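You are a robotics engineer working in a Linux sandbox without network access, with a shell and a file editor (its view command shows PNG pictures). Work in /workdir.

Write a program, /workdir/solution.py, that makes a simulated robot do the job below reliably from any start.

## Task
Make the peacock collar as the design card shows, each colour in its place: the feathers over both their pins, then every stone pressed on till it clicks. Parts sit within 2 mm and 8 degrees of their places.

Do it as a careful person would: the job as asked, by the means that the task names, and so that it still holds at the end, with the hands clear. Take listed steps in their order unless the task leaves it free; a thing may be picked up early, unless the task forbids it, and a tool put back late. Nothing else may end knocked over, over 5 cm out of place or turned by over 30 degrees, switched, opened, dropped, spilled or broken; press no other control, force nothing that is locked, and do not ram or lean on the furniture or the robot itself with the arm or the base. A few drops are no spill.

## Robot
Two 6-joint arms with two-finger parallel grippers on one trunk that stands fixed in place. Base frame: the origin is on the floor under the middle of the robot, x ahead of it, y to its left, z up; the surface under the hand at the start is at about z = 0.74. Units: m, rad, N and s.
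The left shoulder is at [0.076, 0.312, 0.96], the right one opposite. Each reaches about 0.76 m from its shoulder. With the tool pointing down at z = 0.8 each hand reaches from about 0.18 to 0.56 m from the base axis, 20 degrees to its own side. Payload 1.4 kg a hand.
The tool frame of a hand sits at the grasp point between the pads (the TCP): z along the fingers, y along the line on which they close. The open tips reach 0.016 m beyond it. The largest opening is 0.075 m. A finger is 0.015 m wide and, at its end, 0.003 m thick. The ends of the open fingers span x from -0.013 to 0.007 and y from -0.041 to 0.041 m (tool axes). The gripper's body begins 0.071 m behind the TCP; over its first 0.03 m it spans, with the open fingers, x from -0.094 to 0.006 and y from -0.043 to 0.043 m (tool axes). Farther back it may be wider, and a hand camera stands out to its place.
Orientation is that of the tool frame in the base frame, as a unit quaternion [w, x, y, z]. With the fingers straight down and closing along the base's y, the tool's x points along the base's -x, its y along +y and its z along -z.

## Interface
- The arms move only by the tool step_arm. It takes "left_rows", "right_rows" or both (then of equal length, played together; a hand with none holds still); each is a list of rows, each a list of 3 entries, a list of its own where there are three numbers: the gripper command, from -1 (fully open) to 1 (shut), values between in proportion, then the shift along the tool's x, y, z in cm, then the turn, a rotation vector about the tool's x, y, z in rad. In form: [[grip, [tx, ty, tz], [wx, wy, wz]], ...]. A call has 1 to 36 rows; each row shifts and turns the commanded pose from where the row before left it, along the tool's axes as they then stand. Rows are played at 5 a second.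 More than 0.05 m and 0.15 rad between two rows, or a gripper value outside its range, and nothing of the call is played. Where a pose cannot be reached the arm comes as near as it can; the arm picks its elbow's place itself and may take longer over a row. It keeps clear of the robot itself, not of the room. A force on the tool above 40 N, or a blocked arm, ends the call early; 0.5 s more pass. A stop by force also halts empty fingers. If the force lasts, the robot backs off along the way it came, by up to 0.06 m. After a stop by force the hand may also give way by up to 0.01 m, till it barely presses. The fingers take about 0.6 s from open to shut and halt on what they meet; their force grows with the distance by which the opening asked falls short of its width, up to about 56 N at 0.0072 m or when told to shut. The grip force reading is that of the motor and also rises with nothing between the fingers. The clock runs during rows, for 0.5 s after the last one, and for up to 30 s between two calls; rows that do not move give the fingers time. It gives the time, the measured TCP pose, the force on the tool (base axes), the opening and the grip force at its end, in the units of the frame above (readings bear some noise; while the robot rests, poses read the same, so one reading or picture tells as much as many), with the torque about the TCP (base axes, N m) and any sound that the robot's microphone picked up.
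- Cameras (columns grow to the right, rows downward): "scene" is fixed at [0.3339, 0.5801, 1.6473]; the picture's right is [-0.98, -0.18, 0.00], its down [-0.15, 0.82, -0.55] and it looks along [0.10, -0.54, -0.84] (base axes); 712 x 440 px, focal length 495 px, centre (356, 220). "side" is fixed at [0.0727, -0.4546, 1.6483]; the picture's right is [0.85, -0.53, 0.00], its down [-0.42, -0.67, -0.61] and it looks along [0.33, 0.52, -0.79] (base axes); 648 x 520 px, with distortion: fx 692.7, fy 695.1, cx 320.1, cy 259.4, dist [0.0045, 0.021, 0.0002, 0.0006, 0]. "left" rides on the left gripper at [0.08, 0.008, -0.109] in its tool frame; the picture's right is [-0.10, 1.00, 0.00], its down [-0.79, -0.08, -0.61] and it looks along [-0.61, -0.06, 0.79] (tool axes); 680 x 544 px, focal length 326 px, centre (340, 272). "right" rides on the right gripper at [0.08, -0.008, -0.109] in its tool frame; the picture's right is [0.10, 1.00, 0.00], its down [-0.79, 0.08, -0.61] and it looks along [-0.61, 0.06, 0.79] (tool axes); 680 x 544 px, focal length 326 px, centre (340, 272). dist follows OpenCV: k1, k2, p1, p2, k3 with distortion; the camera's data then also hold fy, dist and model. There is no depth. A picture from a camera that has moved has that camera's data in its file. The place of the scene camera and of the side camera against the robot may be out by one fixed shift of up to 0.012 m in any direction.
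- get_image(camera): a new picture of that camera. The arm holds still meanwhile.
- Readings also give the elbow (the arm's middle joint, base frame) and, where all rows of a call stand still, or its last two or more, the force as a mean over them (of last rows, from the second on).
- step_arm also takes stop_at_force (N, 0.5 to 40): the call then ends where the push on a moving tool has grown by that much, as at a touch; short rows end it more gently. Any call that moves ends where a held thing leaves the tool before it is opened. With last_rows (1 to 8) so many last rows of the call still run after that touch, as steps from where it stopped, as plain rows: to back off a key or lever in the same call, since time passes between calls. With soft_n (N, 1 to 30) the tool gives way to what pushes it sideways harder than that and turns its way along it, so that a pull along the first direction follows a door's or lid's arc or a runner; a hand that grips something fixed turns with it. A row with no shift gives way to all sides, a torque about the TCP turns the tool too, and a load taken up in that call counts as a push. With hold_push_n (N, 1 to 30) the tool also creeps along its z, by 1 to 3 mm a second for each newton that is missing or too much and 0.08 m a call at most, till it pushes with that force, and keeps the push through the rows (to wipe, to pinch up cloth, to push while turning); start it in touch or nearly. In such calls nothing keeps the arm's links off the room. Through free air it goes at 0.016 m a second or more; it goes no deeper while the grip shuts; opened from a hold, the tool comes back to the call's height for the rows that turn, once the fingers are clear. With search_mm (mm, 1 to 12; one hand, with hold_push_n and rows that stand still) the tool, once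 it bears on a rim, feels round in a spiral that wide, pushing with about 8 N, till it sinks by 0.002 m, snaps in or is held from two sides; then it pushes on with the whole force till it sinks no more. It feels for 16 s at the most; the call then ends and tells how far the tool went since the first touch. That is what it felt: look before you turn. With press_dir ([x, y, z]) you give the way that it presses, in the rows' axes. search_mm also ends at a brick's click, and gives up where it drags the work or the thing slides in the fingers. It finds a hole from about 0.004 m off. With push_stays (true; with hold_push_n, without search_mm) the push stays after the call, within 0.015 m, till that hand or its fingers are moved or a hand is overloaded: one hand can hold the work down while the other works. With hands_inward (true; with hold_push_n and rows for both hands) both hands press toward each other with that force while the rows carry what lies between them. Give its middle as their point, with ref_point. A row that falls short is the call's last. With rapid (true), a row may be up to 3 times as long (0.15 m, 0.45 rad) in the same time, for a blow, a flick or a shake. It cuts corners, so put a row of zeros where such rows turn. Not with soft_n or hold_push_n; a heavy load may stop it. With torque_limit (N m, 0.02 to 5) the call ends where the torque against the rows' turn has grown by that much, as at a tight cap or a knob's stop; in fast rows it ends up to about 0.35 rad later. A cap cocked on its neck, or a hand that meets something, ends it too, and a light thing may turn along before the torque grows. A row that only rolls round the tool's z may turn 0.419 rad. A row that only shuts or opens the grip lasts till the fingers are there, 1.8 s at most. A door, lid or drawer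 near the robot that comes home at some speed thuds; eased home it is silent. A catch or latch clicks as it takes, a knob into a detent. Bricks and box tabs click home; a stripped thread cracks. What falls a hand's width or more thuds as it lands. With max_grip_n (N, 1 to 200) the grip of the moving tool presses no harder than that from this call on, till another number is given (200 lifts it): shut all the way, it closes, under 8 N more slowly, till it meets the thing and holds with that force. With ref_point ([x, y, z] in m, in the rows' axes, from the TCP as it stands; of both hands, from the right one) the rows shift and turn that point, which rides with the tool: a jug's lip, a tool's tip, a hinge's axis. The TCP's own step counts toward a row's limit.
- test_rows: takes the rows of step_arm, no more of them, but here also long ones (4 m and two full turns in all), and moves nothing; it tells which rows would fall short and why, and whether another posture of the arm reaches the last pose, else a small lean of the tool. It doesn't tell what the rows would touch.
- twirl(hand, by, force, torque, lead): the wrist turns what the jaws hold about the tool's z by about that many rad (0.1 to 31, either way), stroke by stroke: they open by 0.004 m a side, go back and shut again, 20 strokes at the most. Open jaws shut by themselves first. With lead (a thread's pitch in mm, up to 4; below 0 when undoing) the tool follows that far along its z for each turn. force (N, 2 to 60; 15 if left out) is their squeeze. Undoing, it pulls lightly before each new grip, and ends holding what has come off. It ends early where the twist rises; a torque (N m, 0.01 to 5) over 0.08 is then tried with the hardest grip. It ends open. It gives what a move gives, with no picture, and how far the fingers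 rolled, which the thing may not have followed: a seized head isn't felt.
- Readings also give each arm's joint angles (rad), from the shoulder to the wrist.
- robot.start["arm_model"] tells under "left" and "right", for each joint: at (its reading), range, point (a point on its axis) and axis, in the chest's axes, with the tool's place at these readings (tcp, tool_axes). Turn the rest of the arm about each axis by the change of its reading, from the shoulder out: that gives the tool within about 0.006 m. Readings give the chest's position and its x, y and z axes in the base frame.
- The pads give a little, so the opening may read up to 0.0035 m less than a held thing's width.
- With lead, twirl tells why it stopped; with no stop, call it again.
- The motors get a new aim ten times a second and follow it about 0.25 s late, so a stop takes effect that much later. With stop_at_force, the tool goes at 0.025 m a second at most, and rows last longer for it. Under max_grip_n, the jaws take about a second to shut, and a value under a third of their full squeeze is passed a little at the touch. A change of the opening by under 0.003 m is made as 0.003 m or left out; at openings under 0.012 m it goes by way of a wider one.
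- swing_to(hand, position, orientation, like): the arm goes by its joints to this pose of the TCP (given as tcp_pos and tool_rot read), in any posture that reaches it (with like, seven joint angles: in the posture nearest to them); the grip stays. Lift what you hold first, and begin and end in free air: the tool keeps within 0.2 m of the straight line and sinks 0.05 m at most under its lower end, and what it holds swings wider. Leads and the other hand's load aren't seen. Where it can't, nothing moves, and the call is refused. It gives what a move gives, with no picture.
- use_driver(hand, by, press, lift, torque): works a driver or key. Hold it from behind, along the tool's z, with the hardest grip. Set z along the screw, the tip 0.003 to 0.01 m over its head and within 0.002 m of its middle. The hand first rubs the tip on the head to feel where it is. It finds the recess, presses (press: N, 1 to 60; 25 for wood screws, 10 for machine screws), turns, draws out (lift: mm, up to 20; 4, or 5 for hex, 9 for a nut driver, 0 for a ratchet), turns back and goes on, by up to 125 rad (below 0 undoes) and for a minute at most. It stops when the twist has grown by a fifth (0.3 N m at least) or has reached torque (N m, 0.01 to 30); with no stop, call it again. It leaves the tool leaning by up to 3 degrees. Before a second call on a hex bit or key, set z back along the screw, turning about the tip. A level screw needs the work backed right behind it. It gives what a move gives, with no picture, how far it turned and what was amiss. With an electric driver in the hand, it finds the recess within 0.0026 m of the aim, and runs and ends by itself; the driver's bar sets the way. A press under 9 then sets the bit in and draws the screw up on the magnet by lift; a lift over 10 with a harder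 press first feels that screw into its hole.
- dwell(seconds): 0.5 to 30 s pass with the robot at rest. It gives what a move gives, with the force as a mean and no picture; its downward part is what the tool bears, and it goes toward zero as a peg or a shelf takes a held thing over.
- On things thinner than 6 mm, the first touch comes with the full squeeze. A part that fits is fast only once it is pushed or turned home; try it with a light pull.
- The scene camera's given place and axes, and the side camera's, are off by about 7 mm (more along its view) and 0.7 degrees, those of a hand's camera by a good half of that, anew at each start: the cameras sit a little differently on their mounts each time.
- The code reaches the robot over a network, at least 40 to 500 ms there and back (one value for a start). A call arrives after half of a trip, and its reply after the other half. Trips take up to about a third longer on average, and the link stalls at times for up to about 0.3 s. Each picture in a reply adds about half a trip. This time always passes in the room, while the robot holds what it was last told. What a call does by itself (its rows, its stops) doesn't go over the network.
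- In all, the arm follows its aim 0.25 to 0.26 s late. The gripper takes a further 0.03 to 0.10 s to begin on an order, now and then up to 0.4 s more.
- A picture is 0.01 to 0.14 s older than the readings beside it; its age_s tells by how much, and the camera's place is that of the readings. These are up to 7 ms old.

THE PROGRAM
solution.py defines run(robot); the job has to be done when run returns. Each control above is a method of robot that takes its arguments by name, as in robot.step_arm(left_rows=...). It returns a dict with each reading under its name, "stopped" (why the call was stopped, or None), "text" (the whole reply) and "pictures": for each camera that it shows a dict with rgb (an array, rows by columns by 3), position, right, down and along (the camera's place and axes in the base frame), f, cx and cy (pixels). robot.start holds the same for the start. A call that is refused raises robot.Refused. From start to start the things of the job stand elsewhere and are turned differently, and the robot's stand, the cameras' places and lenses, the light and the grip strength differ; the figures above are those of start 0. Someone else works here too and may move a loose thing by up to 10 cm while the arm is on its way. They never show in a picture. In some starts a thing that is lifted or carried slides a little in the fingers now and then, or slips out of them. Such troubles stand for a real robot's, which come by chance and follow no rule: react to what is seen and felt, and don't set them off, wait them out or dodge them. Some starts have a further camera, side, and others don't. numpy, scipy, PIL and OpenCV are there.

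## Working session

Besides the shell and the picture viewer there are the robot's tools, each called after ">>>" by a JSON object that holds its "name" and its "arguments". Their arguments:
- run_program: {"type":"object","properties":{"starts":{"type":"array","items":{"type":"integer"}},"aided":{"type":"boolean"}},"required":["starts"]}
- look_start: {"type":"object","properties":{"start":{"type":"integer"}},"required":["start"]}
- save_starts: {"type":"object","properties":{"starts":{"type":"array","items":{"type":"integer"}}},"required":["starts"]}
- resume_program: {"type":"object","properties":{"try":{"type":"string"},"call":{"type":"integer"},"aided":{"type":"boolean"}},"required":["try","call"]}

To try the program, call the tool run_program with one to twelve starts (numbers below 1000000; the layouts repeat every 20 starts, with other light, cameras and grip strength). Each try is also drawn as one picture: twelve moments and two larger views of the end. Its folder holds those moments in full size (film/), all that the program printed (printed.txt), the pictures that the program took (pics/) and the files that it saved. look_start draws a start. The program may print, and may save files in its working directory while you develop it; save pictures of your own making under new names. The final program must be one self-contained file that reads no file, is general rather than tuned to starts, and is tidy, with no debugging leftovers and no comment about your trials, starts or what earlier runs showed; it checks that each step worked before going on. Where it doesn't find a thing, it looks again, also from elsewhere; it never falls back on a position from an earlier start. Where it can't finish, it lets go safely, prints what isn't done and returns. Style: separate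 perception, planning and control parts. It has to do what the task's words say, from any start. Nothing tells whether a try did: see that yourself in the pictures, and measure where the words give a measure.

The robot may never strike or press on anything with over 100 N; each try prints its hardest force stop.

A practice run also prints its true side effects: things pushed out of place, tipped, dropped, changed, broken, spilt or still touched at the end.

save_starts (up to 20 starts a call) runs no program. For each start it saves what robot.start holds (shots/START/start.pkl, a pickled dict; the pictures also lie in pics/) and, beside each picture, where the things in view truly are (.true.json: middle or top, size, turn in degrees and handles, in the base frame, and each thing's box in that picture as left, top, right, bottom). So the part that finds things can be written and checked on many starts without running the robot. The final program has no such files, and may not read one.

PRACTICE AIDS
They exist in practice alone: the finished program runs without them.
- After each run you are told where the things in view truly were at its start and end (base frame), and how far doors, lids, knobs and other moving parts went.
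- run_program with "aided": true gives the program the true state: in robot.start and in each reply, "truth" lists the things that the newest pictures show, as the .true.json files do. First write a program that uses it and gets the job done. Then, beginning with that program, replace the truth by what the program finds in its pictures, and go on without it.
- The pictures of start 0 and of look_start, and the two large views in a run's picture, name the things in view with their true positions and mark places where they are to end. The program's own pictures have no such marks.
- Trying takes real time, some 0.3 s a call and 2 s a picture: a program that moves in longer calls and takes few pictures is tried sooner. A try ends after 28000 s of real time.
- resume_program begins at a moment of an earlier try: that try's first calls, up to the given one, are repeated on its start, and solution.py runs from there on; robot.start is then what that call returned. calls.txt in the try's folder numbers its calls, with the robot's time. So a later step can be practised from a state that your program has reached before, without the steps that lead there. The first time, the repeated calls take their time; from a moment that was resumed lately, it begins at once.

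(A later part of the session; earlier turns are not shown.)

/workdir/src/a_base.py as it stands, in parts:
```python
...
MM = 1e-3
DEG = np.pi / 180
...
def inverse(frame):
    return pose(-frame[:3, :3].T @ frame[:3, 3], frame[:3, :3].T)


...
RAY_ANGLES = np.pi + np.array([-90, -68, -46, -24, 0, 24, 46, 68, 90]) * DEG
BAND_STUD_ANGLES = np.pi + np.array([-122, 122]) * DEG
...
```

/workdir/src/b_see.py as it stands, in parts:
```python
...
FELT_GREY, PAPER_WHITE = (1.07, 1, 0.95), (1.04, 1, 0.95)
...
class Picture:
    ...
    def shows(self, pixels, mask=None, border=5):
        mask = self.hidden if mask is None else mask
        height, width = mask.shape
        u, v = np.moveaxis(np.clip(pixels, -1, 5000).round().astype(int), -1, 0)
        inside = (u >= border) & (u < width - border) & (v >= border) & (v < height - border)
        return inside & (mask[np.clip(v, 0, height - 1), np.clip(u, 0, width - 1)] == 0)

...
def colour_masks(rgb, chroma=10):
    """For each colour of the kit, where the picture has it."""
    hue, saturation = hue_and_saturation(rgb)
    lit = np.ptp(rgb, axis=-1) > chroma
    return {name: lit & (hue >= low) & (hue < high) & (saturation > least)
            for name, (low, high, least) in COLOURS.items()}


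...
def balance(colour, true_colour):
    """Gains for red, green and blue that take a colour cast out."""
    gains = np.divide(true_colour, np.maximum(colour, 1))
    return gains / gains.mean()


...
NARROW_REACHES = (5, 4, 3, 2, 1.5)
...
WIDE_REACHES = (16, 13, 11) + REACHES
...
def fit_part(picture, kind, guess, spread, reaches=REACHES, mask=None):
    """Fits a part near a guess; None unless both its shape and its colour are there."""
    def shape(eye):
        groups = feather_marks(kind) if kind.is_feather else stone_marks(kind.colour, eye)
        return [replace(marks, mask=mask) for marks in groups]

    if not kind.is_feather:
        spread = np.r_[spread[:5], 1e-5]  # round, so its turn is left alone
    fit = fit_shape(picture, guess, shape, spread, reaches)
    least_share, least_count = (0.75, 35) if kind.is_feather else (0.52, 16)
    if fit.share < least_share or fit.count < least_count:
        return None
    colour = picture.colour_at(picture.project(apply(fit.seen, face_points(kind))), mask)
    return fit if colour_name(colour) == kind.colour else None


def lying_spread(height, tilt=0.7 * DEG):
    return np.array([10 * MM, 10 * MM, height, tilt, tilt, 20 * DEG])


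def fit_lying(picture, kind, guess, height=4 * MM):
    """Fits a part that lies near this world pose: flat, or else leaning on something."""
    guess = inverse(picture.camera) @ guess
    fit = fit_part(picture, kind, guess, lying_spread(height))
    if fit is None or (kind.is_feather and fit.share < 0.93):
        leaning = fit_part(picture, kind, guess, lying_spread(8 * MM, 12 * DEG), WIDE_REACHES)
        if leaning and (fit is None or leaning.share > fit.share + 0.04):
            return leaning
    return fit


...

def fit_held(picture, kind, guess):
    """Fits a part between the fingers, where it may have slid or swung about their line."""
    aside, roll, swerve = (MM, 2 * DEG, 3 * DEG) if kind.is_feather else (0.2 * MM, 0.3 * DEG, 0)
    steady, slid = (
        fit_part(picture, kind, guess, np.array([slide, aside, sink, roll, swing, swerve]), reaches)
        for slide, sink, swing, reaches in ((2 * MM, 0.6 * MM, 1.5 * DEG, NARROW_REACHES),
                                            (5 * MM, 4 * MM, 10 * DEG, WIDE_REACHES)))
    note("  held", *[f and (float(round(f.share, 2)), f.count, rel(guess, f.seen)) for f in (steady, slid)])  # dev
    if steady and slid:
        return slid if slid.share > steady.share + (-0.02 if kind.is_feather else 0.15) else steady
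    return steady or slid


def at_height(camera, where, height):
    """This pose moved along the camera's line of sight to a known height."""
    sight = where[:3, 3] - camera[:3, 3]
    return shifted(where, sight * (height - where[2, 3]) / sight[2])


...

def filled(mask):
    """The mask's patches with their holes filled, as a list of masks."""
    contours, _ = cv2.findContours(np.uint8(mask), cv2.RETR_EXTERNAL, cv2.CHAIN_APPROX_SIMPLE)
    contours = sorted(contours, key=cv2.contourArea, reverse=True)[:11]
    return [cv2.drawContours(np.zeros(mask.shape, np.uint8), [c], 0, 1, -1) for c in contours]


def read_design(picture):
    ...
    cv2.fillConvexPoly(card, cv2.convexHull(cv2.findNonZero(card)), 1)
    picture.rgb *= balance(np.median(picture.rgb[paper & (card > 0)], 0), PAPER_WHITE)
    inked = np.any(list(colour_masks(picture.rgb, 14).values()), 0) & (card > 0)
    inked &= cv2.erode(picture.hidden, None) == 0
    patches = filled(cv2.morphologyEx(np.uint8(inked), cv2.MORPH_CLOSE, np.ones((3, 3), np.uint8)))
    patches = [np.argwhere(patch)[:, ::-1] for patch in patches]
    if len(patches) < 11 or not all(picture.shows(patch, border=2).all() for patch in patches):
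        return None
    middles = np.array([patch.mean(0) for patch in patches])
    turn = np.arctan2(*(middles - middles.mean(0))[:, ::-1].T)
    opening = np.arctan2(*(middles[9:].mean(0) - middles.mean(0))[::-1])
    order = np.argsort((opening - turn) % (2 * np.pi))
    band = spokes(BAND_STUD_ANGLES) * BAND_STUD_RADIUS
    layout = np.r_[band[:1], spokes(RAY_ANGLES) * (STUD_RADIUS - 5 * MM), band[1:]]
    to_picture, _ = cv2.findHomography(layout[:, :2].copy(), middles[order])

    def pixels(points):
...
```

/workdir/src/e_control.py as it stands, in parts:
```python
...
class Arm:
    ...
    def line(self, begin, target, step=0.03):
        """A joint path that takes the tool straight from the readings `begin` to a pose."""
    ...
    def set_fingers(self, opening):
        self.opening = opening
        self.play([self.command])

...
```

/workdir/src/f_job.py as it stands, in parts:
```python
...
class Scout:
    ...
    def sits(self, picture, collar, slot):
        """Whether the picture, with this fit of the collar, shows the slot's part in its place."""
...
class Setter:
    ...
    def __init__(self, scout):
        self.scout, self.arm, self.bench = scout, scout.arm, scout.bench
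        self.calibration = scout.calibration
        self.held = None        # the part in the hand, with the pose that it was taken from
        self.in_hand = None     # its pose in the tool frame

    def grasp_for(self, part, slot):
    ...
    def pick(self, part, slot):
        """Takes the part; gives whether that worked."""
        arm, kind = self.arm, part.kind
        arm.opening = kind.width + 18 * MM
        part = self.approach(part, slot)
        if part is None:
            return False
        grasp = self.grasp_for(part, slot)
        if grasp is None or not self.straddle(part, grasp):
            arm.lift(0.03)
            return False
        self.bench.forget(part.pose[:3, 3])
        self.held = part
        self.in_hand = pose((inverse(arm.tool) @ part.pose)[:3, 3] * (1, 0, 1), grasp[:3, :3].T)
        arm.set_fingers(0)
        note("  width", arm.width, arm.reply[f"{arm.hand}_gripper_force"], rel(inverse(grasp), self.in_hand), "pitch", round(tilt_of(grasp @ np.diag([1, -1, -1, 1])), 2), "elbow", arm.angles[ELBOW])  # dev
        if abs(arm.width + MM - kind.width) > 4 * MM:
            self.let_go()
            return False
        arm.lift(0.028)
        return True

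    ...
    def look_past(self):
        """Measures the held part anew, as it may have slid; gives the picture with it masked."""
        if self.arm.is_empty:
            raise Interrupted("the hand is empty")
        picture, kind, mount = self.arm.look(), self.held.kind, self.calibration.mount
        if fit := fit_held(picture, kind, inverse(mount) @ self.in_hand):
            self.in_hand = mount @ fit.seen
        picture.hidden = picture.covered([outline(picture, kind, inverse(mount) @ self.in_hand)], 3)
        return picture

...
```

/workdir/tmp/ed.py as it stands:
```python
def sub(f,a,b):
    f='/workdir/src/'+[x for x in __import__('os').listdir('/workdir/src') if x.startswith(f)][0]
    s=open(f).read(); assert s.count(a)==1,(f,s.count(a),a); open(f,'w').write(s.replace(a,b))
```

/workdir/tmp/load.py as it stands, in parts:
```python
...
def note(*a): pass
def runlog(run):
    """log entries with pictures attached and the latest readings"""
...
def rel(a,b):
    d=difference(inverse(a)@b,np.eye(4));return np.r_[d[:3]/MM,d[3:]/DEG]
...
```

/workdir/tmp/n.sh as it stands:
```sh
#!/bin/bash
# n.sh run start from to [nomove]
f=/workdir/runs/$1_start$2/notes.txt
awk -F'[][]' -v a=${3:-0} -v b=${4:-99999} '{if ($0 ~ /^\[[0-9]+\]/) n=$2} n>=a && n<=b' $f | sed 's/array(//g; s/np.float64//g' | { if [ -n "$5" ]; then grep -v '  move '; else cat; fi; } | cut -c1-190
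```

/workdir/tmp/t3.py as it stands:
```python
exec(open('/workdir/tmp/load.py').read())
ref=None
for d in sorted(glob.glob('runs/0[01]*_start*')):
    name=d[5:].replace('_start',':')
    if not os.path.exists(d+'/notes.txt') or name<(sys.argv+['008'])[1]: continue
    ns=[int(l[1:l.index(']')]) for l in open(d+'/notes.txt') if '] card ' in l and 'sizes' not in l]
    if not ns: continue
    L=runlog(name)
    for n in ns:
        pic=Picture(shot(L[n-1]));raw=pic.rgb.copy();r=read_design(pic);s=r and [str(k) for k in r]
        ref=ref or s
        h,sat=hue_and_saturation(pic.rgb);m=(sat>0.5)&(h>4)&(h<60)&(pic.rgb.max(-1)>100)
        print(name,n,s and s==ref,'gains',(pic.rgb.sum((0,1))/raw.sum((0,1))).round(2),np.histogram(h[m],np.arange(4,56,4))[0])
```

```bash
cd /workdir; python3 - <<'E'
exec(open('/workdir/tmp/ed.py').read())
s=open('src/b_see.py').read()
a=s.index('def fit_held');b=s.index('def at_height')
s=s[:a]+'''def fit_held(picture, kind, guess):
    """Fits a part between the fingers, where it may have slid or swung about their line. In
    their shadow a stone's size is too unclear to tell how deep it sits."""
    if kind.is_feather:
        spreads = [(2, 1, 0.6, 2, 1.5, 3), (5, 1, 4, 2, 10, 3)]
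    else:
        spreads = [(2, 0.2, 0.3, 0.3, 1, 0), (5, 0.2, 0.3, 0.3, 3, 0)]
    steady, slid = (fit_part(picture, kind, guess, np.repeat((MM, DEG), 3) * spread, reaches)
                    for spread, reaches in zip(spreads, (NARROW_REACHES, WIDE_REACHES)))
    note("  held", *[f and (float(round(f.share, 2)), f.count, rel(guess, f.seen)) for f in (steady, slid)])  # dev
    if steady and slid:
        return slid if slid.share > steady.share + (-0.02 if kind.is_feather else 0.1) else steady
    return steady or slid


'''+s[b:]
a=s.index('def filled(mask)');b=s.index('    middles = np.array([patch.mean(0)')
s=s[:a]+'''def printed_patches(picture):
    """The coloured patches that have white paper around them, as pixels, the largest first."""
    brightness = picture.rgb.min(-1)
    white = np.percentile(brightness[picture.hidden == 0], 97)
    picture.rgb *= balance(np.median(picture.rgb[brightness > 0.9 * white], 0), PAPER_WHITE)
    inked = np.uint8(np.any(list(colour_masks(picture.rgb, 14).values()), 0))
    inked = cv2.morphologyEx(inked, cv2.MORPH_CLOSE, np.ones((3, 3), np.uint8))
    contours, _ = cv2.findContours(inked, cv2.RETR_LIST, cv2.CHAIN_APPROX_SIMPLE)
    patches, taken = [], np.zeros_like(inked)
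    for contour in sorted(contours, key=cv2.contourArea, reverse=True):
        if 15 < cv2.contourArea(contour) < 8000 and not taken[tuple(contour[0, 0, ::-1])]:
            patch = cv2.drawContours(np.zeros_like(inked), [contour], 0, 1, -1)
            around = cv2.dilate(patch, None, iterations=5) > cv2.dilate(patch, None, iterations=2)
            if np.median(picture.rgb[around, 1]) > 0.7 * white:
                patches.append(np.argwhere(patch)[:, ::-1])
                taken |= patch
    return patches


def read_design(picture):
    """The kinds that the card shows on the rays (feathers, then stones) and on the band, each in
    the order of the collar's angles; None if the drawing is not clear in this picture."""
    patches = printed_patches(picture)[:len(RAY_ANGLES) + len(BAND_STUD_ANGLES)]
    if len(patches) < 11 or not all(picture.shows(patch, border=2).all() for patch in patches):
        return None
'''+s[b:]
open('src/b_see.py','w').write(s)
sub('b','(0.75, 35) if kind.is_feather else (0.52, 16)','(0.75, 35) if kind.is_feather else (0.55, 16)')
sub('b','''    if fit is None or (kind.is_feather and fit.share < 0.93):
        leaning = fit_part(picture, kind, guess, lying_spread(8 * MM, 12 * DEG), WIDE_REACHES)
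        if leaning and (fit is None or leaning.share > fit.share + 0.04):
            return leaning
    return fit
''','''    if fit is None or fit.share < (0.93 if kind.is_feather else 0.72):
        leaning = fit_part(picture, kind, guess, lying_spread(8 * MM, 12 * DEG), WIDE_REACHES)
        if leaning and leaning.share > max(0.82, fit.share + 0.04 if fit else 0):
            return leaning
    return fit if fit and fit.share > 0.72 else None
''')
sub('f','''        self.in_hand = None     # its pose in the tool frame
''','''        self.gripped = self.in_hand = None  # its pose in the tool frame, at first and now
''')
sub('f','''        arm.set_fingers(0)
        note("  width"''','''        self.gripped = self.in_hand
        arm.set_fingers(0)
        note("  width"''')
sub('f','''        if fit := fit_held(picture, kind, inverse(mount) @ self.in_hand):
''','''        guess = self.in_hand if kind.is_feather else self.gripped
        if fit := fit_held(picture, kind, inverse(mount) @ guess):
''')
E
python3 tmp/t3.py | cut -c1-50;  tmp/n.sh 016 21 255 263 | cut -c1-150; python3 - <<'E'
exec(open('/workdir/tmp/load.py').read())
L=runlog('016:21');print(L[254]['r']['right_joint angles'])
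E
```

```text
011:3 11 None gains [0.99 0.98 1.03] [    0     0 
012:0 11 None gains [1.   0.99 1.01] [    0     0 
012:1 11 True gains [0.95 0.99 1.05] [    0     0 
012:12 11 True gains [0.9  1.01 1.09] [    0     0
012:12 13 True gains [0.91 1.01 1.08] [    0     0
012:12 15 None gains [0.9  1.01 1.09] [    0     0
012:12 17 True gains [0.91 1.01 1.09] [    0     0
012:2 11 None gains [0.95 0.99 1.06] [    0     0 
012:4 11 None gains [0.92 0.99 1.09] [    0     0 
012:5 11 True gains [0.94 1.   1.06] [    0     0 
013:5 10 True gains [0.99 0.98 1.02] [    0     0 
014:2 11 None gains [0.9 1.  1.1] [    0     0    
014:5 11 None gains [0.96 1.   1.04] [    0     1 
016:20 11 None gains [0.94 1.01 1.06] [    0     0
016:20 13 None gains [0.94 1.01 1.06] [    0     0
016:20 15 None gains [0.94 1.01 1.06] [    0     0
016:20 17 None gains [0.94 1.01 1.06] [    0     0
016:21 11 True gains [0.91 0.99 1.1 ] [    0     0
[255]   move right dq [ 0.   5.3 -3.7 15.8  1.9  3.1] dx [-3.3 -1.9 -1.6] lag [  5.3  12.   10.3 -11.9   7.    7.9] F 4.3
[256]   held (0.78, 32, [-0.1,  0. ,  0.2, -0. , -1.6, -0. ])) (0.78, 32, [-0.3, -0. ,  0.5, -0. , -2.3, -0. ]))
[256]   collar 0.89 207 [ 0.8 -0.2 -0.8  0.   0.1  0.3]
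[256]   PART-SLOT [-6.4  0.4 -2.2 -0.1 -0.7 -0.5] lead [-1.2  0.1]
[256] INTERRUPTED the right hand does not reach [ 0.5 -0.1  0.8]
[258]   move right dq [ 1.1  1.  -1.6  1.7  1.5 -3. ] dx [ 0.  0. -0.] lag [  5.3  12.   10.3 -11.9   7.    7.9] F 1.6
[262]   move right dq [-0.4  1.1 -1.5 -1.2 -3.8 -3.8] dx [ 0.3  0.5 -0.1] lag [  5.3  12.   10.3 -11.9   7.    7.9] F 0.7
[263]   collar 0.98 169 [ 1.2 -1.2 -0.4 -0.1  0.2  0.1]
[263]     orange stone 0.58 26 [612.8 -25.2 750.8  11.6   9.4   0.3]
[263]    -> False
[263] == right orange stone on ray 1 try 1 from [608.  -26.  754.9]
[0.475, 1.257, 0.0, 0.623, 1.1, 1.618, -0.073]
```

```bash
cd /workdir; ls; wc -l src/*; cat build.sh; cat src/a_base.py; cat tmp/t3.py
```

```text
build.sh
pics
runs
shots
solution.py
src
start0
tmp
  130 src/a_base.py
  539 src/b_see.py
  126 src/c_model.py
  130 src/d_plan.py
  233 src/e_control.py
  449 src/f_job.py
 1607 total
#!/bin/bash
# build.sh [final | experiment file]
cd /workdir
if [ "$1" = final ]; then cat src/[a-f]_*.py | grep -v '# dev$' > solution.py
else cat src/[a-f]_*.py $1 tmp/dev.py > solution.py; fi
python3 -m py_compile solution.py; rm -rf __pycache__
"""Assembles the peacock collar: reads the design card, lays the feathers over their pins
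and presses the stones on.

The arms' readings are too rough for pins of 4 mm, so every part is placed by sight: the hand
camera measures the collar and the held part in the same picture, and the arm is corrected
until they line up.

Parts of this file: geometry, perception, planning, control, the job.
"""
import contextlib
import itertools
import re
from dataclasses import dataclass, replace

import cv2
import numpy as np
from scipy.linalg import block_diag
from scipy.ndimage import gaussian_filter1d, map_coordinates
from scipy.optimize import linear_sum_assignment
from scipy.spatial.transform import Rotation

MM = 1e-3
DEG = np.pi / 180
HANDS = ("left", "right")


# ======================================================================================
# Geometry: rigid motions as 4x4 matrices, and the shapes of the kit
# ======================================================================================

def rotation(vector):
    return cv2.Rodrigues(np.array(vector, float))[0]


def rotation_vector(matrix):
    """Axis times angle; stays exact for tiny angles."""
    v = 0.5 * np.array([matrix[2, 1] - matrix[1, 2], matrix[0, 2] - matrix[2, 0],
                        matrix[1, 0] - matrix[0, 1]])
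    sine, cosine = np.linalg.norm(v), 0.5 * (np.trace(matrix[:3, :3]) - 1)
    if cosine < 0:
        return cv2.Rodrigues(np.ascontiguousarray(matrix[:3, :3]))[0].ravel()
    return v * (np.arctan2(sine, cosine) / sine if sine > 1e-12 else 1.0)


def pose(position=(0, 0, 0), turn=(0, 0, 0)):
    """A frame from a position and a rotation vector or matrix."""
    frame = np.eye(4)
    frame[:3, :3] = turn if np.ndim(turn) == 2 else rotation(turn)
    frame[:3, 3] = position
    return frame


def level_pose(position, yaw):
    return pose(position, (0, 0, yaw))


def inverse(frame):
    return pose(-frame[:3, :3].T @ frame[:3, 3], frame[:3, :3].T)


def apply(frame, points):
    return np.asarray(points) @ frame[:3, :3].T + frame[:3, 3]


def shifted(frame, by):
    return pose(frame[:3, 3] + by, frame[:3, :3])


def difference(target, frame):
    """Shift and turn from frame to target, in the axes in which both are given."""
    return np.r_[target[:3, 3] - frame[:3, 3], rotation_vector(target[:3, :3] @ frame[:3, :3].T)]


def yaw_of(frame):
    return np.arctan2(frame[1, 0], frame[0, 0])


def tilt_of(frame):
    return np.arccos(np.clip(frame[2, 2], -1, 1))


def wrap(angle):
    return (angle + np.pi) % (2 * np.pi) - np.pi


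def unit(vectors):
    return vectors / np.maximum(np.linalg.norm(vectors, axis=-1, keepdims=True), 1e-12)


def spokes(angles):
    """Level unit vectors at these angles."""
    angles = np.asarray(angles, float)
    return np.stack([np.cos(angles), np.sin(angles), np.zeros_like(angles)], -1)


def nearest_rotation(matrix):
    u, _, vt = np.linalg.svd(matrix)
    return u @ vt


UP = np.array([0.0, 0.0, 1.0])

# Heights in the base frame.
TABLE_Z, REST_Z, COLLAR_Z = 0.740, 0.755, 0.7586

# Collar: origin in the middle of the band on its top face, x toward its opening.
BAND_INNER, BAND_OUTER, RAY_END = 60 * MM, 73 * MM, 116.9 * MM
PIN_RADIUS, STUD_RADIUS, BAND_STUD_RADIUS = 74 * MM, 108 * MM, 66.5 * MM
STUD_HEIGHT, PIN_HEIGHT, BAND_STUD_HEIGHT = 11 * MM, 6 * MM, 5 * MM
RAY_ANGLES = np.pi + np.array([-90, -68, -46, -24, 0, 24, 46, 68, 90]) * DEG
BAND_STUD_ANGLES = np.pi + np.array([-122, 122]) * DEG

# Feather: origin under the hole in its eye, x toward the hole in its narrow end.
FEATHER_HEIGHT, HOLE_SPACING, HOLE_RADIUS = 6 * MM, 34 * MM, 2.4 * MM
EYE_OVALS = {  # middle (x) and half axes of the gold oval on the small and the large feather
    False: np.array([-0.42, 12.44, 9.97]) * MM, True: np.array([-0.55, 12.33, 9.80]) * MM}
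FEATHER_EDGES = {  # (x, half width) along the small and the large feather
    False: np.array([(41.5, 0), (40.5, 3.2), (38, 5.4), (34, 6.4), (12.4, 11.2), (3, 13.0),
                     (-2.6, 13.4), (-8.9, 11.8), (-14, 8.2), (-23.5, 0)]) * MM,
    True: np.array([(41.5, 0), (40.5, 3.2), (38, 5.4), (34, 6.6), (11.5, 14.5), (4, 16.4),
                    (-2.5, 17.0), (-13.5, 15.0), (-21, 11.2), (-36.5, 0)]) * MM}
FEATHER_WAIST = -2.5 * MM  # where it is widest

# Stone: origin in the middle of its underside.
STONE_RADIUS, BEZEL_HEIGHT, GEM_RADIUS, STONE_HEIGHT = 8 * MM, 6.45 * MM, 7.2 * MM, 10.6 * MM

# Gripper: a finger's far edge as (x, z) and its thickness as (thickness, z), in the tool frame.
FULL_OPENING, FINGER_FRONT, FINGER_END = 75 * MM, 7 * MM, 16 * MM
FINGER_EDGE = np.array([(-3.9, 16), (-15.2, 4), (-24.4, -10), (-34.2, -25), (-56, -58)]) * MM
FINGER_BACK = np.array([(2.6, 16), (4.6, 5), (6.2, -5), (8.9, -15), (15.3, -30), (26, -58)]) * MM
exec(open('/workdir/tmp/load.py').read())
ref=None
for d in sorted(glob.glob('runs/0[01]*_start*')):
    name=d[5:].replace('_start',':')
    if not os.path.exists(d+'/notes.txt') or name<(sys.argv+['008'])[1]: continue
    ns=[int(l[1:l.index(']')]) for l in open(d+'/notes.txt') if '] card ' in l and 'sizes' not in l]
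    if not ns: continue
    L=runlog(name)
    for n in ns:
        pic=Picture(shot(L[n-1]));raw=pic.rgb.copy();r=read_design(pic);s=r and [str(k) for k in r]
        ref=ref or s
        h,sat=hue_and_saturation(pic.rgb);m=(sat>0.5)&(h>4)&(h<60)&(pic.rgb.max(-1)>100)
        print(name,n,s and s==ref,'gains',(pic.rgb.sum((0,1))/raw.sum((0,1))).round(2),np.histogram(h[m],np.arange(4,56,4))[0])
```

```bash
cd /workdir; cat src/b_see.py
```

```text
# ======================================================================================
# Perception
# ======================================================================================

COLOURS = {  # from hue, to hue, least saturation
    "orange": (4, 29, 0.62), "green": (70, 138, 0.25), "teal": (138, 205, 0.25),
    "blue": (205, 256, 0.25), "purple": (256, 320, 0.22)}
FELT_GREY, PAPER_WHITE = (1.07, 1, 0.95), (1.04, 1, 0.95)
# Mixes of red, green and blue that are higher on a thing than on what surrounds it.
CHANNELS = {"gold": (1, 0, -0.7), "bezel": (1, 0, -1), "red": (0.8, 0.2, 0),
            "dark": (-0.3, -0.5, -0.2), "orange": (1, -1.3, 0), "green": (-0.8, 1, -0.2),
            "teal": (-1, 0.6, 0.4), "blue": (-0.6, -0.4, 1), "purple": (0.3, -1, 0.7)}


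class Picture:
    """A camera picture with its lens; poses named `seen` are in this camera's frame."""

    def __init__(self, shot, gains=(1, 1, 1)):
        self.rgb = shot["rgb"].astype(np.float32) * np.float32(gains)
        self.focal = shot["f"]
        self.centre = np.array([shot["cx"], shot["cy"]]) - 0.5
        axes = nearest_rotation(np.array([shot["right"], shot["down"], shot["along"]]).T)
        self.camera = pose(shot["position"], axes)
        self.hidden = np.zeros(self.rgb.shape[:2], np.uint8)
        self._channels = {}

    def project(self, points):
        points = np.asarray(points)
        return points[..., :2] / np.maximum(points[..., 2:], 1e-3) * self.focal + self.centre

    def project_world(self, points):
        return self.project(apply(inverse(self.camera), points))

    def rays(self, pixels):
        flat = (np.asarray(pixels, float) - self.centre) / self.focal
        return np.concatenate([flat, np.ones(flat.shape[:-1] + (1,))], -1)

    def channel(self, name):
        if name not in self._channels:
            self._channels[name] = self.rgb @ np.float32(CHANNELS[name])
        return self._channels[name]

    def covered(self, polygons, margin=2):
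        """The mask of hidden pixels with these outlines added."""
        mask = self.hidden.copy()
        for polygon in polygons:
            corners = [np.clip(polygon, -5000, 5000).round().astype(np.int32)]
            cv2.fillPoly(mask, corners, 1)
            cv2.polylines(mask, corners, True, 1, 2 * margin + 1)
        return mask

    def shows(self, pixels, mask=None, border=5):
        mask = self.hidden if mask is None else mask
        height, width = mask.shape
        u, v = np.moveaxis(np.clip(pixels, -1, 5000).round().astype(int), -1, 0)
        inside = (u >= border) & (u < width - border) & (v >= border) & (v < height - border)
        return inside & (mask[np.clip(v, 0, height - 1), np.clip(u, 0, width - 1)] == 0)

    def colour_at(self, pixels, mask=None):
        """The median colour of those of these pixels that are in sight."""
        pixels = pixels[self.shows(pixels, mask)].round().astype(int)
        return np.median(self.rgb[pixels[:, 1], pixels[:, 0]], 0) if len(pixels) > 2 else None

    def board_colour(self, collar):
        """The colour of the grey felt inside the collar's band."""
        spots = np.concatenate([spokes(np.arange(12) * np.pi / 6) * r * MM for r in (12, 24, 36)])
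        return self.colour_at(self.project(apply(collar, spots)))

    def top_view(self, middle, half_size, height, step):
        """The level plane at this height as seen from above: colours, validity, points."""
        x, y = (np.arange(-h, h, step) + m for m, h in zip(middle, half_size))
        points = np.stack(np.broadcast_arrays(x[None], y[:, None], height), -1)
        pixels = self.project_world(points).astype(np.float32)
        colours = cv2.remap(self.rgb, pixels[..., 0], pixels[..., 1], cv2.INTER_LINEAR)
        return colours, self.shows(pixels, border=1), points


def hue_and_saturation(rgb):
    hsv = cv2.cvtColor(np.float32(rgb).reshape(-1, 1, 3), cv2.COLOR_RGB2HSV).reshape(np.shape(rgb))
    return hsv[..., 0], hsv[..., 1]


def colour_masks(rgb, chroma=10):
    """For each colour of the kit, where the picture has it."""
    hue, saturation = hue_and_saturation(rgb)
    lit = np.ptp(rgb, axis=-1) > chroma
    return {name: lit & (hue >= low) & (hue < high) & (saturation > least)
            for name, (low, high, least) in COLOURS.items()}


def colour_name(rgb):
    if rgb is None:
        return None
    return next((name for name, mask in colour_masks(rgb[None], 3).items() if mask[0]), None)


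def balance(colour, true_colour):
    """Gains for red, green and blue that take a colour cast out."""
    gains = np.divide(true_colour, np.maximum(colour, 1))
    return gains / gains.mean()


# ---- fitting a known shape to the edges in a picture -----------------------------------

# How far an edge is sought in each round of a fit, in pixels.
NARROW_REACHES = (5, 4, 3, 2, 1.5)
REACHES = (9, 7) + NARROW_REACHES
WIDE_REACHES = (16, 13, 11) + REACHES


@dataclass
class Marks:
    """Points on a thing's contour, with the directions across and along it."""
    points: np.ndarray
    outward: np.ndarray
    along: np.ndarray
    channel: str
    line: bool = False      # a thin bright line rather than an edge
    either_way: bool = False  # what lies beyond the edge may be brighter too
    sigma: float = 0.3      # pixels
    contrast: float = 1.5
    mask: np.ndarray = None  # what hides these marks, if it is more than the gripper


@dataclass
class Fit:
    seen: np.ndarray
    share: float            # of the marks in sight, those that lie on an edge
    count: int
    information: np.ndarray


def find_edges(picture, seen, marks, reach):
    """Searches across each mark; gives the found pixels, the normals, which are in sight and
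    which were found."""
    pixels = picture.project(apply(seen, marks.points))
    along = unit(picture.project(apply(seen, marks.points + 1e-4 * marks.along)) - pixels)
    outward = picture.project(apply(seen, marks.points + 1e-4 * marks.outward)) - pixels
    normals = along[:, ::-1] * (1, -1)
    normals *= np.where((normals * outward).sum(1) < 0, -1, 1)[:, None]
    steps = np.arange(-reach - 2.5, reach + 2.6, 0.25)
    samples = (pixels[:, None, None] + steps[:, None, None] * normals[:, None, None]
               + np.array([-0.8, 0, 0.8])[:, None] * along[:, None, None])
    profile = map_coordinates(picture.channel(marks.channel), [samples[..., 1], samples[..., 0]],
                              order=1, mode="nearest").mean(2)
    if marks.line:
        response = gaussian_filter1d(profile, 3, axis=1) - gaussian_filter1d(profile, 6, axis=1)
    else:
        response = -4 * gaussian_filter1d(profile, 2.5, axis=1, order=1)
    response, steps = (abs(response) if marks.either_way else response)[:, 10:-10], steps[10:-10]
    peaks = np.zeros_like(response)
    peaks[:, 1:-1] = response[:, 1:-1] * (
        (response[:, 1:-1] >= response[:, :-2]) & (response[:, 1:-1] > response[:, 2:]))
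    best = np.clip((peaks * (1 - 0.5 * (steps / reach) ** 2)).argmax(1), 1, len(steps) - 2)
    rows = np.arange(len(best))
    before, top, after = (response[rows, best + k] for k in (-1, 0, 1))
    offset = steps[best] + 0.125 * (before - after) / np.minimum(before - 2 * top + after, -1e-6)
    found = pixels + np.clip(offset, -reach, reach)[:, None] * normals
    in_sight = picture.shows(pixels, marks.mask)
    return (found, normals, in_sight,
            in_sight & picture.shows(found, marks.mask) & (peaks[rows, best] > marks.contrast))


def pixel_slopes(picture, points):
    """How the pixels of these points (camera frame) move with the points."""
    slopes = np.zeros((len(points), 2, 3))
    slopes[:, 0, 0] = slopes[:, 1, 1] = 1
    slopes[:, :, 2] = -points[:, :2] / points[:, 2:]
    return slopes * (picture.focal / points[:, 2])[:, None, None]


def fit_shape(picture, guess, shape, spread, reaches):
    """Fits a pose to the picture. `shape(eye)` gives the marks seen from a point in the thing's
    frame; `spread` is how far the pose may lie from the guess (shift and turn, own axes)."""
    seen = guess
    stiffness = np.diag(1 / np.square(spread))
    for reach in reaches:
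        groups = shape(inverse(seen)[:3, 3])
        found, normals, in_sight, good = (np.concatenate(part) for part in zip(
            *(find_edges(picture, seen, marks, reach) for marks in groups)))
        points = np.concatenate([marks.points for marks in groups])[good]
        sigma = np.concatenate([np.full(len(marks.points), marks.sigma) for marks in groups])[good]
        found, normals = found[good], normals[good]
        for _ in range(4):
            in_camera = apply(seen, points)
            misses = ((found - picture.project(in_camera)) * normals).sum(1)
            pull = np.einsum("ni,nij->nj", normals, pixel_slopes(picture, in_camera)) @ seen[:3, :3]
            slopes = np.hstack([pull, np.cross(points, pull)])
            weights = 1 / (np.maximum(1.5 * sigma, reach / 4) ** 2 + misses ** 2)
            information = slopes.T @ (weights[:, None] * slopes)
            step = np.linalg.solve(
                information + stiffness, slopes.T @ (weights * misses)
                + stiffness @ difference(inverse(seen) @ guess, np.eye(4)))
            seen = seen @ pose(step[:3], step[3:])
    close = abs(misses) < 0.5 + sigma
    return Fit(seen, close.sum() / max(in_sight.sum(), 1), int(close.sum()), information)


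def ring_marks(radius, height, angles, channel, inward=False, middle=(0, 0, 0), **more):
    out = spokes(angles)
    return Marks(out * radius + height * UP + middle, -out if inward else out, np.cross(UP, out),
                 channel, **more)


# ---- the fingers -----------------------------------------------------------------------

def finger_edges(width, side):
    """A finger's inner and outer contour as the hand camera sees them, from the tip on."""
    return (np.c_[FINGER_EDGE[:, 0], np.full(len(FINGER_EDGE), side * width / 2), FINGER_EDGE[:, 1]],
            np.c_[np.full(len(FINGER_BACK), FINGER_FRONT), side * (width / 2 + FINGER_BACK[:, 0]),
                  FINGER_BACK[:, 1]])


def gripper_outlines(picture, mount, width):
    """What the gripper hides of the picture; `mount` is the camera in the tool frame."""
    shapes = [np.array([(7, -300, -57), (7, 300, -57), (7, 300, -130), (7, -300, -130)]) * MM]
    for side in (-1, 1):
        inner, outer = finger_edges(width, side)
        shapes.append(np.r_[inner[::-1], [(FINGER_FRONT, side * width / 2, FINGER_END)], outer])
    return [picture.project(apply(inverse(mount), shape)) for shape in shapes]


def measure_mount(picture, tool, width):
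    """The camera's true pose in the tool frame, from the fingers' contours; None if unclear."""
    given = inverse(tool) @ picture.camera
    points, outward, along = [], [], []
    for side in (-1, 1):
        inner, outer = finger_edges(width, side)
        corner = np.array([FINGER_FRONT, side * width / 2, FINGER_END])
        lines = [(np.r_[[corner], inner[:-1]], (0, -side, 0)), (outer[:-1], (0, side, 0)),
                 ((corner, outer[0]), (1, 0, 0))]
        for line, out in lines:
            for (a, b), part in itertools.product(zip(line, line[1:]), (0.2, 0.4, 0.6, 0.8)):
                points.append(a + part * (b - a) - given[:3, 3])
                outward.append(out)
                along.append(unit(b - a))
    marks = [Marks(np.array(points), np.array(outward), np.array(along), "dark")]
    fit = fit_shape(picture, pose(turn=given[:3, :3].T), lambda _eye: marks,
                    np.r_[[4 * MM] * 3, [0.3 * DEG] * 3], (16, 14, 12, 10, 8, 6, 5, 4, 3, 2, 2))
    return pose(given[:3, 3]) @ inverse(fit.seen) if fit.share > 0.85 else None


# ---- feathers and stones ---------------------------------------------------------------

@dataclass(frozen=True)
class Kind:
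    name: str               # "feather" or "stone"
    colour: str
    large: bool = False

    @property
    def is_feather(self):
        return self.name == "feather"

    @property
    def width(self):
        return 2 * (FEATHER_EDGES[self.large][:, 1].max() if self.is_feather else STONE_RADIUS)

    def __str__(self):
        return f"{'large ' * self.large}{self.colour} {self.name}"


def body_points(kind):
    """Points whose convex hull is the part."""
    if kind.is_feather:
        edge = np.c_[FEATHER_EDGES[kind.large], np.zeros(len(FEATHER_EDGES[kind.large]))]
        edge = np.r_[edge, edge * (1, -1, 1)]
        return np.r_[edge, edge + FEATHER_HEIGHT * UP]
    ring = spokes(np.arange(16) * np.pi / 8) * STONE_RADIUS
    return np.r_[ring, ring + BEZEL_HEIGHT * UP, 0.5 * ring + STONE_HEIGHT * UP]


def outline(picture, kind, seen):
    return cv2.convexHull(np.float32(picture.project(apply(seen, body_points(kind)))))[:, 0]


def feather_marks(kind):
    angles = np.arange(8, 353, 6) * DEG
    middle, along, across = EYE_OVALS[kind.large]
    oval = spokes(angles) * (along, across, 0) + (middle, 0, FEATHER_HEIGHT)
    out = unit(spokes(angles) * (across, along, 0))
    x = np.r_[np.arange(14, 30.5, 1), 38, 39, 40] * MM
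    quill = np.c_[x, 0 * x, 0 * x + FEATHER_HEIGHT]
    hole = np.r_[np.arange(25, 160, 22), np.arange(-25, -160, -22)] * DEG
    return [Marks(oval, out, np.cross(UP, out), "red", line=True, sigma=0.2),
            Marks(quill, 0 * quill + (0, 1, 0), 0 * quill + (1, 0, 0), "red", line=True, sigma=0.2),
            ring_marks(HOLE_RADIUS, FEATHER_HEIGHT, hole, "dark", middle=(HOLE_SPACING, 0, 0),
                       sigma=0.4)]


def stone_marks(colour, eye):
    facing = np.arctan2(eye[1], eye[0])
    across = spokes(facing + np.pi / 2)
    gem = np.array([GEM_RADIUS, GEM_RADIUS, STONE_HEIGHT - BEZEL_HEIGHT])
    sight = unit((eye - BEZEL_HEIGHT * UP) / gem)
    away = np.cross(across, sight)
    away *= np.sign(away[2])
    angles = np.linspace(-80, 80, 17)[:, None] * DEG
    horizon = np.cos(angles) * away + np.sin(angles) * across
    near_side = facing + np.linspace(-82, 82, 21) * DEG
    groups = [ring_marks(GEM_RADIUS, BEZEL_HEIGHT, near_side, colour, contrast=1),
              Marks(horizon * gem + BEZEL_HEIGHT * UP, unit(horizon / gem),
                    unit(np.cross(sight, horizon) * gem), colour, contrast=1, sigma=0.45)]
    if np.hypot(eye[0], eye[1]) > 0.35 * eye[2]:
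        groups.append(ring_marks(STONE_RADIUS, 0, near_side, "bezel", contrast=1, either_way=True))
    return groups


def face_points(kind):
    """Points on the plain coloured top of a part."""
    ring = spokes(np.arange(12) * np.pi / 6)
    if kind.is_feather:
        shaft = [(x * MM, y * MM, 0) for x in (16, 19, 22, 25, 28) for y in (-3.5, 3.5)]
        return np.r_[ring * 5.5 * MM, ring * 7 * MM, shaft] + FEATHER_HEIGHT * UP
    return np.r_[ring * 2.5 * MM + 10 * MM * UP, ring * 4.5 * MM + 9.4 * MM * UP]


def fit_part(picture, kind, guess, spread, reaches=REACHES, mask=None):
    """Fits a part near a guess; None unless both its shape and its colour are there."""
    def shape(eye):
        groups = feather_marks(kind) if kind.is_feather else stone_marks(kind.colour, eye)
        return [replace(marks, mask=mask) for marks in groups]

    if not kind.is_feather:
        spread = np.r_[spread[:5], 1e-5]  # round, so its turn is left alone
    fit = fit_shape(picture, guess, shape, spread, reaches)
    least_share, least_count = (0.75, 35) if kind.is_feather else (0.55, 16)
    if fit.share < least_share or fit.count < least_count:
        return None
    colour = picture.colour_at(picture.project(apply(fit.seen, face_points(kind))), mask)
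    return fit if colour_name(colour) == kind.colour else None


def lying_spread(height, tilt=0.7 * DEG):
    return np.array([10 * MM, 10 * MM, height, tilt, tilt, 20 * DEG])


def fit_lying(picture, kind, guess, height=4 * MM):
    """Fits a part that lies near this world pose: flat, or else leaning on something."""
    guess = inverse(picture.camera) @ guess
    fit = fit_part(picture, kind, guess, lying_spread(height))
    if fit is None or fit.share < (0.93 if kind.is_feather else 0.72):
        leaning = fit_part(picture, kind, guess, lying_spread(8 * MM, 12 * DEG), WIDE_REACHES)
        if leaning and leaning.share > max(0.82, fit.share + 0.04 if fit else 0):
            return leaning
    return fit if fit and fit.share > 0.72 else None


def guess_parts(picture, middle, half_size):
    """Coloured patches that have the size of a part, as (kind, world pose) guesses."""
    step = 0.75 * MM
    colours, valid, points = picture.top_view(middle, half_size, REST_Z + FEATHER_HEIGHT, step)
    for colour, mask in colour_masks(cv2.GaussianBlur(colours, (0, 0), 0.8)).items():
        mask = np.uint8(mask & valid)
        if colour == "orange":
            mask = cv2.morphologyEx(mask, cv2.MORPH_OPEN, np.ones((5, 5), np.uint8))
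        mask = cv2.morphologyEx(mask, cv2.MORPH_CLOSE, np.ones((5, 5), np.uint8))
        count, labels, stats, _ = cv2.connectedComponentsWithStats(mask)
        for label in range(1, count):
            area = stats[label, cv2.CC_STAT_AREA] * (step / MM) ** 2
            if not 50 < area < 3200:
                continue
            patch = points[labels == label]
            centre = patch.mean(0)
            if area < 420:
                sight = centre - picture.camera[:3, 3]
                foot = centre + sight * (2 * MM / sight[2]) - 8 * MM * UP
                yield Kind("stone", colour), level_pose(foot, 0)
            elif area > 600:
                axis = np.linalg.eigh(np.cov(patch[:, :2].T))[1][:, 1]
                large = bool(area > 1500 and np.ptp(patch[:, :2] @ axis) > 73 * MM)
                for sign in (1, -1):
                    direction = np.r_[sign * axis, 0]
                    eye = centre - (1.5 if large else 6) * MM * direction - FEATHER_HEIGHT * UP
                    yield (Kind("feather", colour, large),
                           level_pose(eye, np.arctan2(direction[1], direction[0])))


def find_parts(picture, middle, half_size):
    """The parts that lie in this part of the table, as (kind, fit), the clearest first."""
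    found = [(kind, fit) for kind, guess in guess_parts(picture, middle, half_size)
             if (fit := fit_lying(picture, kind, guess))]
    parts = []
    for kind, fit in sorted(found, key=lambda part: -part[1].share):
        if all(np.linalg.norm(fit.seen[:3, 3] - other.seen[:3, 3]) > 16 * MM for _, other in parts):
            parts.append((kind, fit))
    return parts


def fit_held(picture, kind, guess):
    """Fits a part between the fingers, where it may have slid or swung about their line. In
    their shadow a stone's size is too unclear to tell how deep it sits."""
    if kind.is_feather:
        spreads = [(2, 1, 0.6, 2, 1.5, 3), (5, 1, 4, 2, 10, 3)]
    else:
        spreads = [(2, 0.2, 0.3, 0.3, 1, 0), (5, 0.2, 0.3, 0.3, 3, 0)]
    steady, slid = (fit_part(picture, kind, guess, np.repeat((MM, DEG), 3) * spread, reaches)
                    for spread, reaches in zip(spreads, (NARROW_REACHES, WIDE_REACHES)))
    note("  held", *[f and (float(round(f.share, 2)), f.count, rel(guess, f.seen)) for f in (steady, slid)])  # dev
    if steady and slid:
        return slid if slid.share > steady.share + (-0.02 if kind.is_feather else 0.1) else steady
    return steady or slid


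def at_height(camera, where, height):
    """This pose moved along the camera's line of sight to a known height."""
    sight = where[:3, 3] - camera[:3, 3]
    return shifted(where, sight * (height - where[2, 3]) / sight[2])


# ---- the collar ------------------------------------------------------------------------

def ray_half_width(radius):
    return 4.92 * MM + (radius - 80 * MM) * 0.0543


def collar_marks(eye):
    inner = np.arange(33, 328, 3) * DEG
    inner = inner[(spokes(inner) @ eye) > BAND_INNER - 0.1 * eye[2]]  # not behind the neck form
    gaps = (RAY_ANGLES[1:] + RAY_ANGLES[:-1])[:, None] / 2 + np.linspace(-5, 5, 5) * DEG
    outer = np.r_[gaps.ravel(), np.arange(33, 84, 3) * DEG, np.arange(-33, -84, -3) * DEG]
    points, outward = [], []
    for out in spokes(RAY_ANGLES):
        across = np.cross(UP, out)
        for radius, side in itertools.product(np.arange(77, 113, 2.5) * MM, (-1, 1)):
            points.append(radius * out + side * ray_half_width(radius) * across)
            outward.append(side * across - 0.0543 * out)
        points += [RAY_END * out + k * MM * across for k in (-1, 0, 1)]
        outward += [out] * 3
    return [ring_marks(BAND_INNER, 0, inner, "gold", inward=True),
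            ring_marks(BAND_OUTER, 0, outer, "gold"),
            Marks(np.array(points), np.array(outward), np.cross(UP, outward), "gold")]


def fit_collar(picture, guess, seated, rough=False):
    """Fits the collar with the parts that sit on it, given as (kind, pose on the collar)."""
    def fit_from(start, spread, reaches):
        outlines = [(kind, outline(picture, kind, start @ place)) for kind, place in seated]
        under_parts = picture.covered([line for _, line in outlines], margin=3)
        under_stones = picture.covered([line for kind, line in outlines if not kind.is_feather])
        feathers = [Marks(apply(place, marks.points[::2]), marks.outward[::2] @ place[:3, :3].T,
                          marks.along[::2] @ place[:3, :3].T, marks.channel, line=True, sigma=0.8,
                          mask=under_stones)
                    for kind, place in seated if kind.is_feather for marks in feather_marks(kind)[:2]]
        return fit_shape(picture, start, lambda eye: feathers + [
            replace(marks, mask=under_parts) for marks in collar_marks(eye)], spread, reaches)

    if rough:
        guess = fit_from(guess, np.r_[[20 * MM] * 3, [5 * DEG] * 3], (12, 10, 8, 6, 5, 4)).seen
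    guess = fit_from(guess, np.r_[[5 * MM] * 3, [DEG] * 3], (8, 6, 4)).seen
    fit = fit_from(guess, np.r_[[5 * MM] * 3, [DEG] * 3], (3, 2, 2))
    return fit if fit.share > 0.78 and fit.count > 60 else None


def collar_pattern(step, yaw, seated):
    """A top view of the collar: positive on it, negative beside it, summing to nothing."""
    axis = np.arange(-75, 76) * step
    x, y = np.meshgrid(axis, axis)
    radius, angle = np.hypot(x, y), np.arctan2(y, x) - yaw
    beside = abs(wrap(angle[..., None] - RAY_ANGLES)).min(-1) * radius
    on = (radius > BAND_INNER) & (radius < BAND_OUTER) & (abs(wrap(angle)) > 15 * DEG)
    on = np.uint8(on | (radius > BAND_INNER) & (radius < RAY_END) & (beside < ray_half_width(radius)))
    for kind, place in seated:
        corners = apply(pose(turn=(0, 0, yaw)) @ place, body_points(kind))[:, :2] / step + 75
        cv2.fillConvexPoly(on, cv2.convexHull(np.int32(corners.round())), 1)
    near = cv2.dilate(on, np.ones((7, 7), np.uint8)) - on
    return np.float32(on / on.sum() - near / near.sum())


def search_collar(picture, middle, half_size, seated):
    """Looks for the collar anywhere in this part of the table; gives a fit or None."""
    step = 2 * MM
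    colours, valid, points = picture.top_view(middle, np.add(half_size, 75 * step), COLLAR_Z, step)
    vivid = np.maximum(colours @ np.float32(CHANNELS["gold"]), np.ptp(colours, axis=-1))
    vivid = np.float32(np.where(valid, np.clip(vivid, 0, 100), 50))
    scores, guesses = [], []
    for yaw in np.arange(-42, 43, 3) * DEG:
        _, score, _, (u, v) = cv2.minMaxLoc(
            cv2.matchTemplate(vivid, collar_pattern(step, yaw, seated), cv2.TM_CCORR))
        scores.append(score)
        guesses.append(level_pose(points[v + 75, u + 75], yaw))
    fits = [fit_collar(picture, inverse(picture.camera) @ guess, seated, rough=True)
            for k, guess in enumerate(guesses) if scores[k] >= max(8, *scores[max(k - 2, 0):k + 3])]
    fits = [fit for fit in fits if fit and fit.share > 0.85 and fit.count > 150]
    return max(fits, key=lambda fit: fit.count, default=None)


# ---- the design card -------------------------------------------------------------------

def printed_patches(picture):
    """The coloured patches that have white paper around them, as pixels, the largest first."""
    brightness = picture.rgb.min(-1)
    white = np.percentile(brightness[picture.hidden == 0], 97)
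    picture.rgb *= balance(np.median(picture.rgb[brightness > 0.9 * white], 0), PAPER_WHITE)
    inked = np.uint8(np.any(list(colour_masks(picture.rgb, 14).values()), 0))
    inked = cv2.morphologyEx(inked, cv2.MORPH_CLOSE, np.ones((3, 3), np.uint8))
    contours, _ = cv2.findContours(inked, cv2.RETR_LIST, cv2.CHAIN_APPROX_SIMPLE)
    patches, taken = [], np.zeros_like(inked)
    for contour in sorted(contours, key=cv2.contourArea, reverse=True):
        if 15 < cv2.contourArea(contour) < 8000 and not taken[tuple(contour[0, 0, ::-1])]:
            patch = cv2.drawContours(np.zeros_like(inked), [contour], 0, 1, -1)
            around = cv2.dilate(patch, None, iterations=5) > cv2.dilate(patch, None, iterations=2)
            if np.median(picture.rgb[around, 1]) > 0.7 * white:
                patches.append(np.argwhere(patch)[:, ::-1])
                taken |= patch
    return patches


def read_design(picture):
    """The kinds that the card shows on the rays (feathers, then stones) and on the band, each in
    the order of the collar's angles; None if the drawing is not clear in this picture."""
    patches = printed_patches(picture)[:len(RAY_ANGLES) + len(BAND_STUD_ANGLES)]
    if len(patches) < 11 or not all(picture.shows(patch, border=2).all() for patch in patches):
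        return None
    middles = np.array([patch.mean(0) for patch in patches])
    turn = np.arctan2(*(middles - middles.mean(0))[:, ::-1].T)
    opening = np.arctan2(*(middles[9:].mean(0) - middles.mean(0))[::-1])
    order = np.argsort((opening - turn) % (2 * np.pi))
    band = spokes(BAND_STUD_ANGLES) * BAND_STUD_RADIUS
    layout = np.r_[band[:1], spokes(RAY_ANGLES) * (STUD_RADIUS - 5 * MM), band[1:]]
    to_picture, _ = cv2.findHomography(layout[:, :2].copy(), middles[order])

    def pixels(points):
        return cv2.perspectiveTransform(points[None, :, :2].copy(), to_picture)[0]

    if to_picture is None or np.linalg.norm(pixels(layout) - middles[order], axis=1).max() > 8:
        return None
    spot = spokes(np.arange(8) * np.pi / 4) * 2.5 * MM
    sizes = [len(patches[k]) / cv2.contourArea(np.float32(pixels(spot + middle)))
             for k, middle in zip(order[1:-1], layout[1:-1])]
    design = [Kind("feather", colour_name(picture.colour_at(pixels(spot + 88 * MM * out))),
                   large=bool(size > 1.22 * np.median(sizes)))
              for out, size in zip(spokes(RAY_ANGLES), sizes)]
    note("card sizes", np.array(sizes) / np.median(sizes) * 100)  # dev
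    design += [Kind("stone", colour_name(picture.colour_at(pixels(spot + stud))))
               for stud in np.r_[spokes(RAY_ANGLES) * STUD_RADIUS, band]]
    return design if all(kind.colour for kind in design) else None
```

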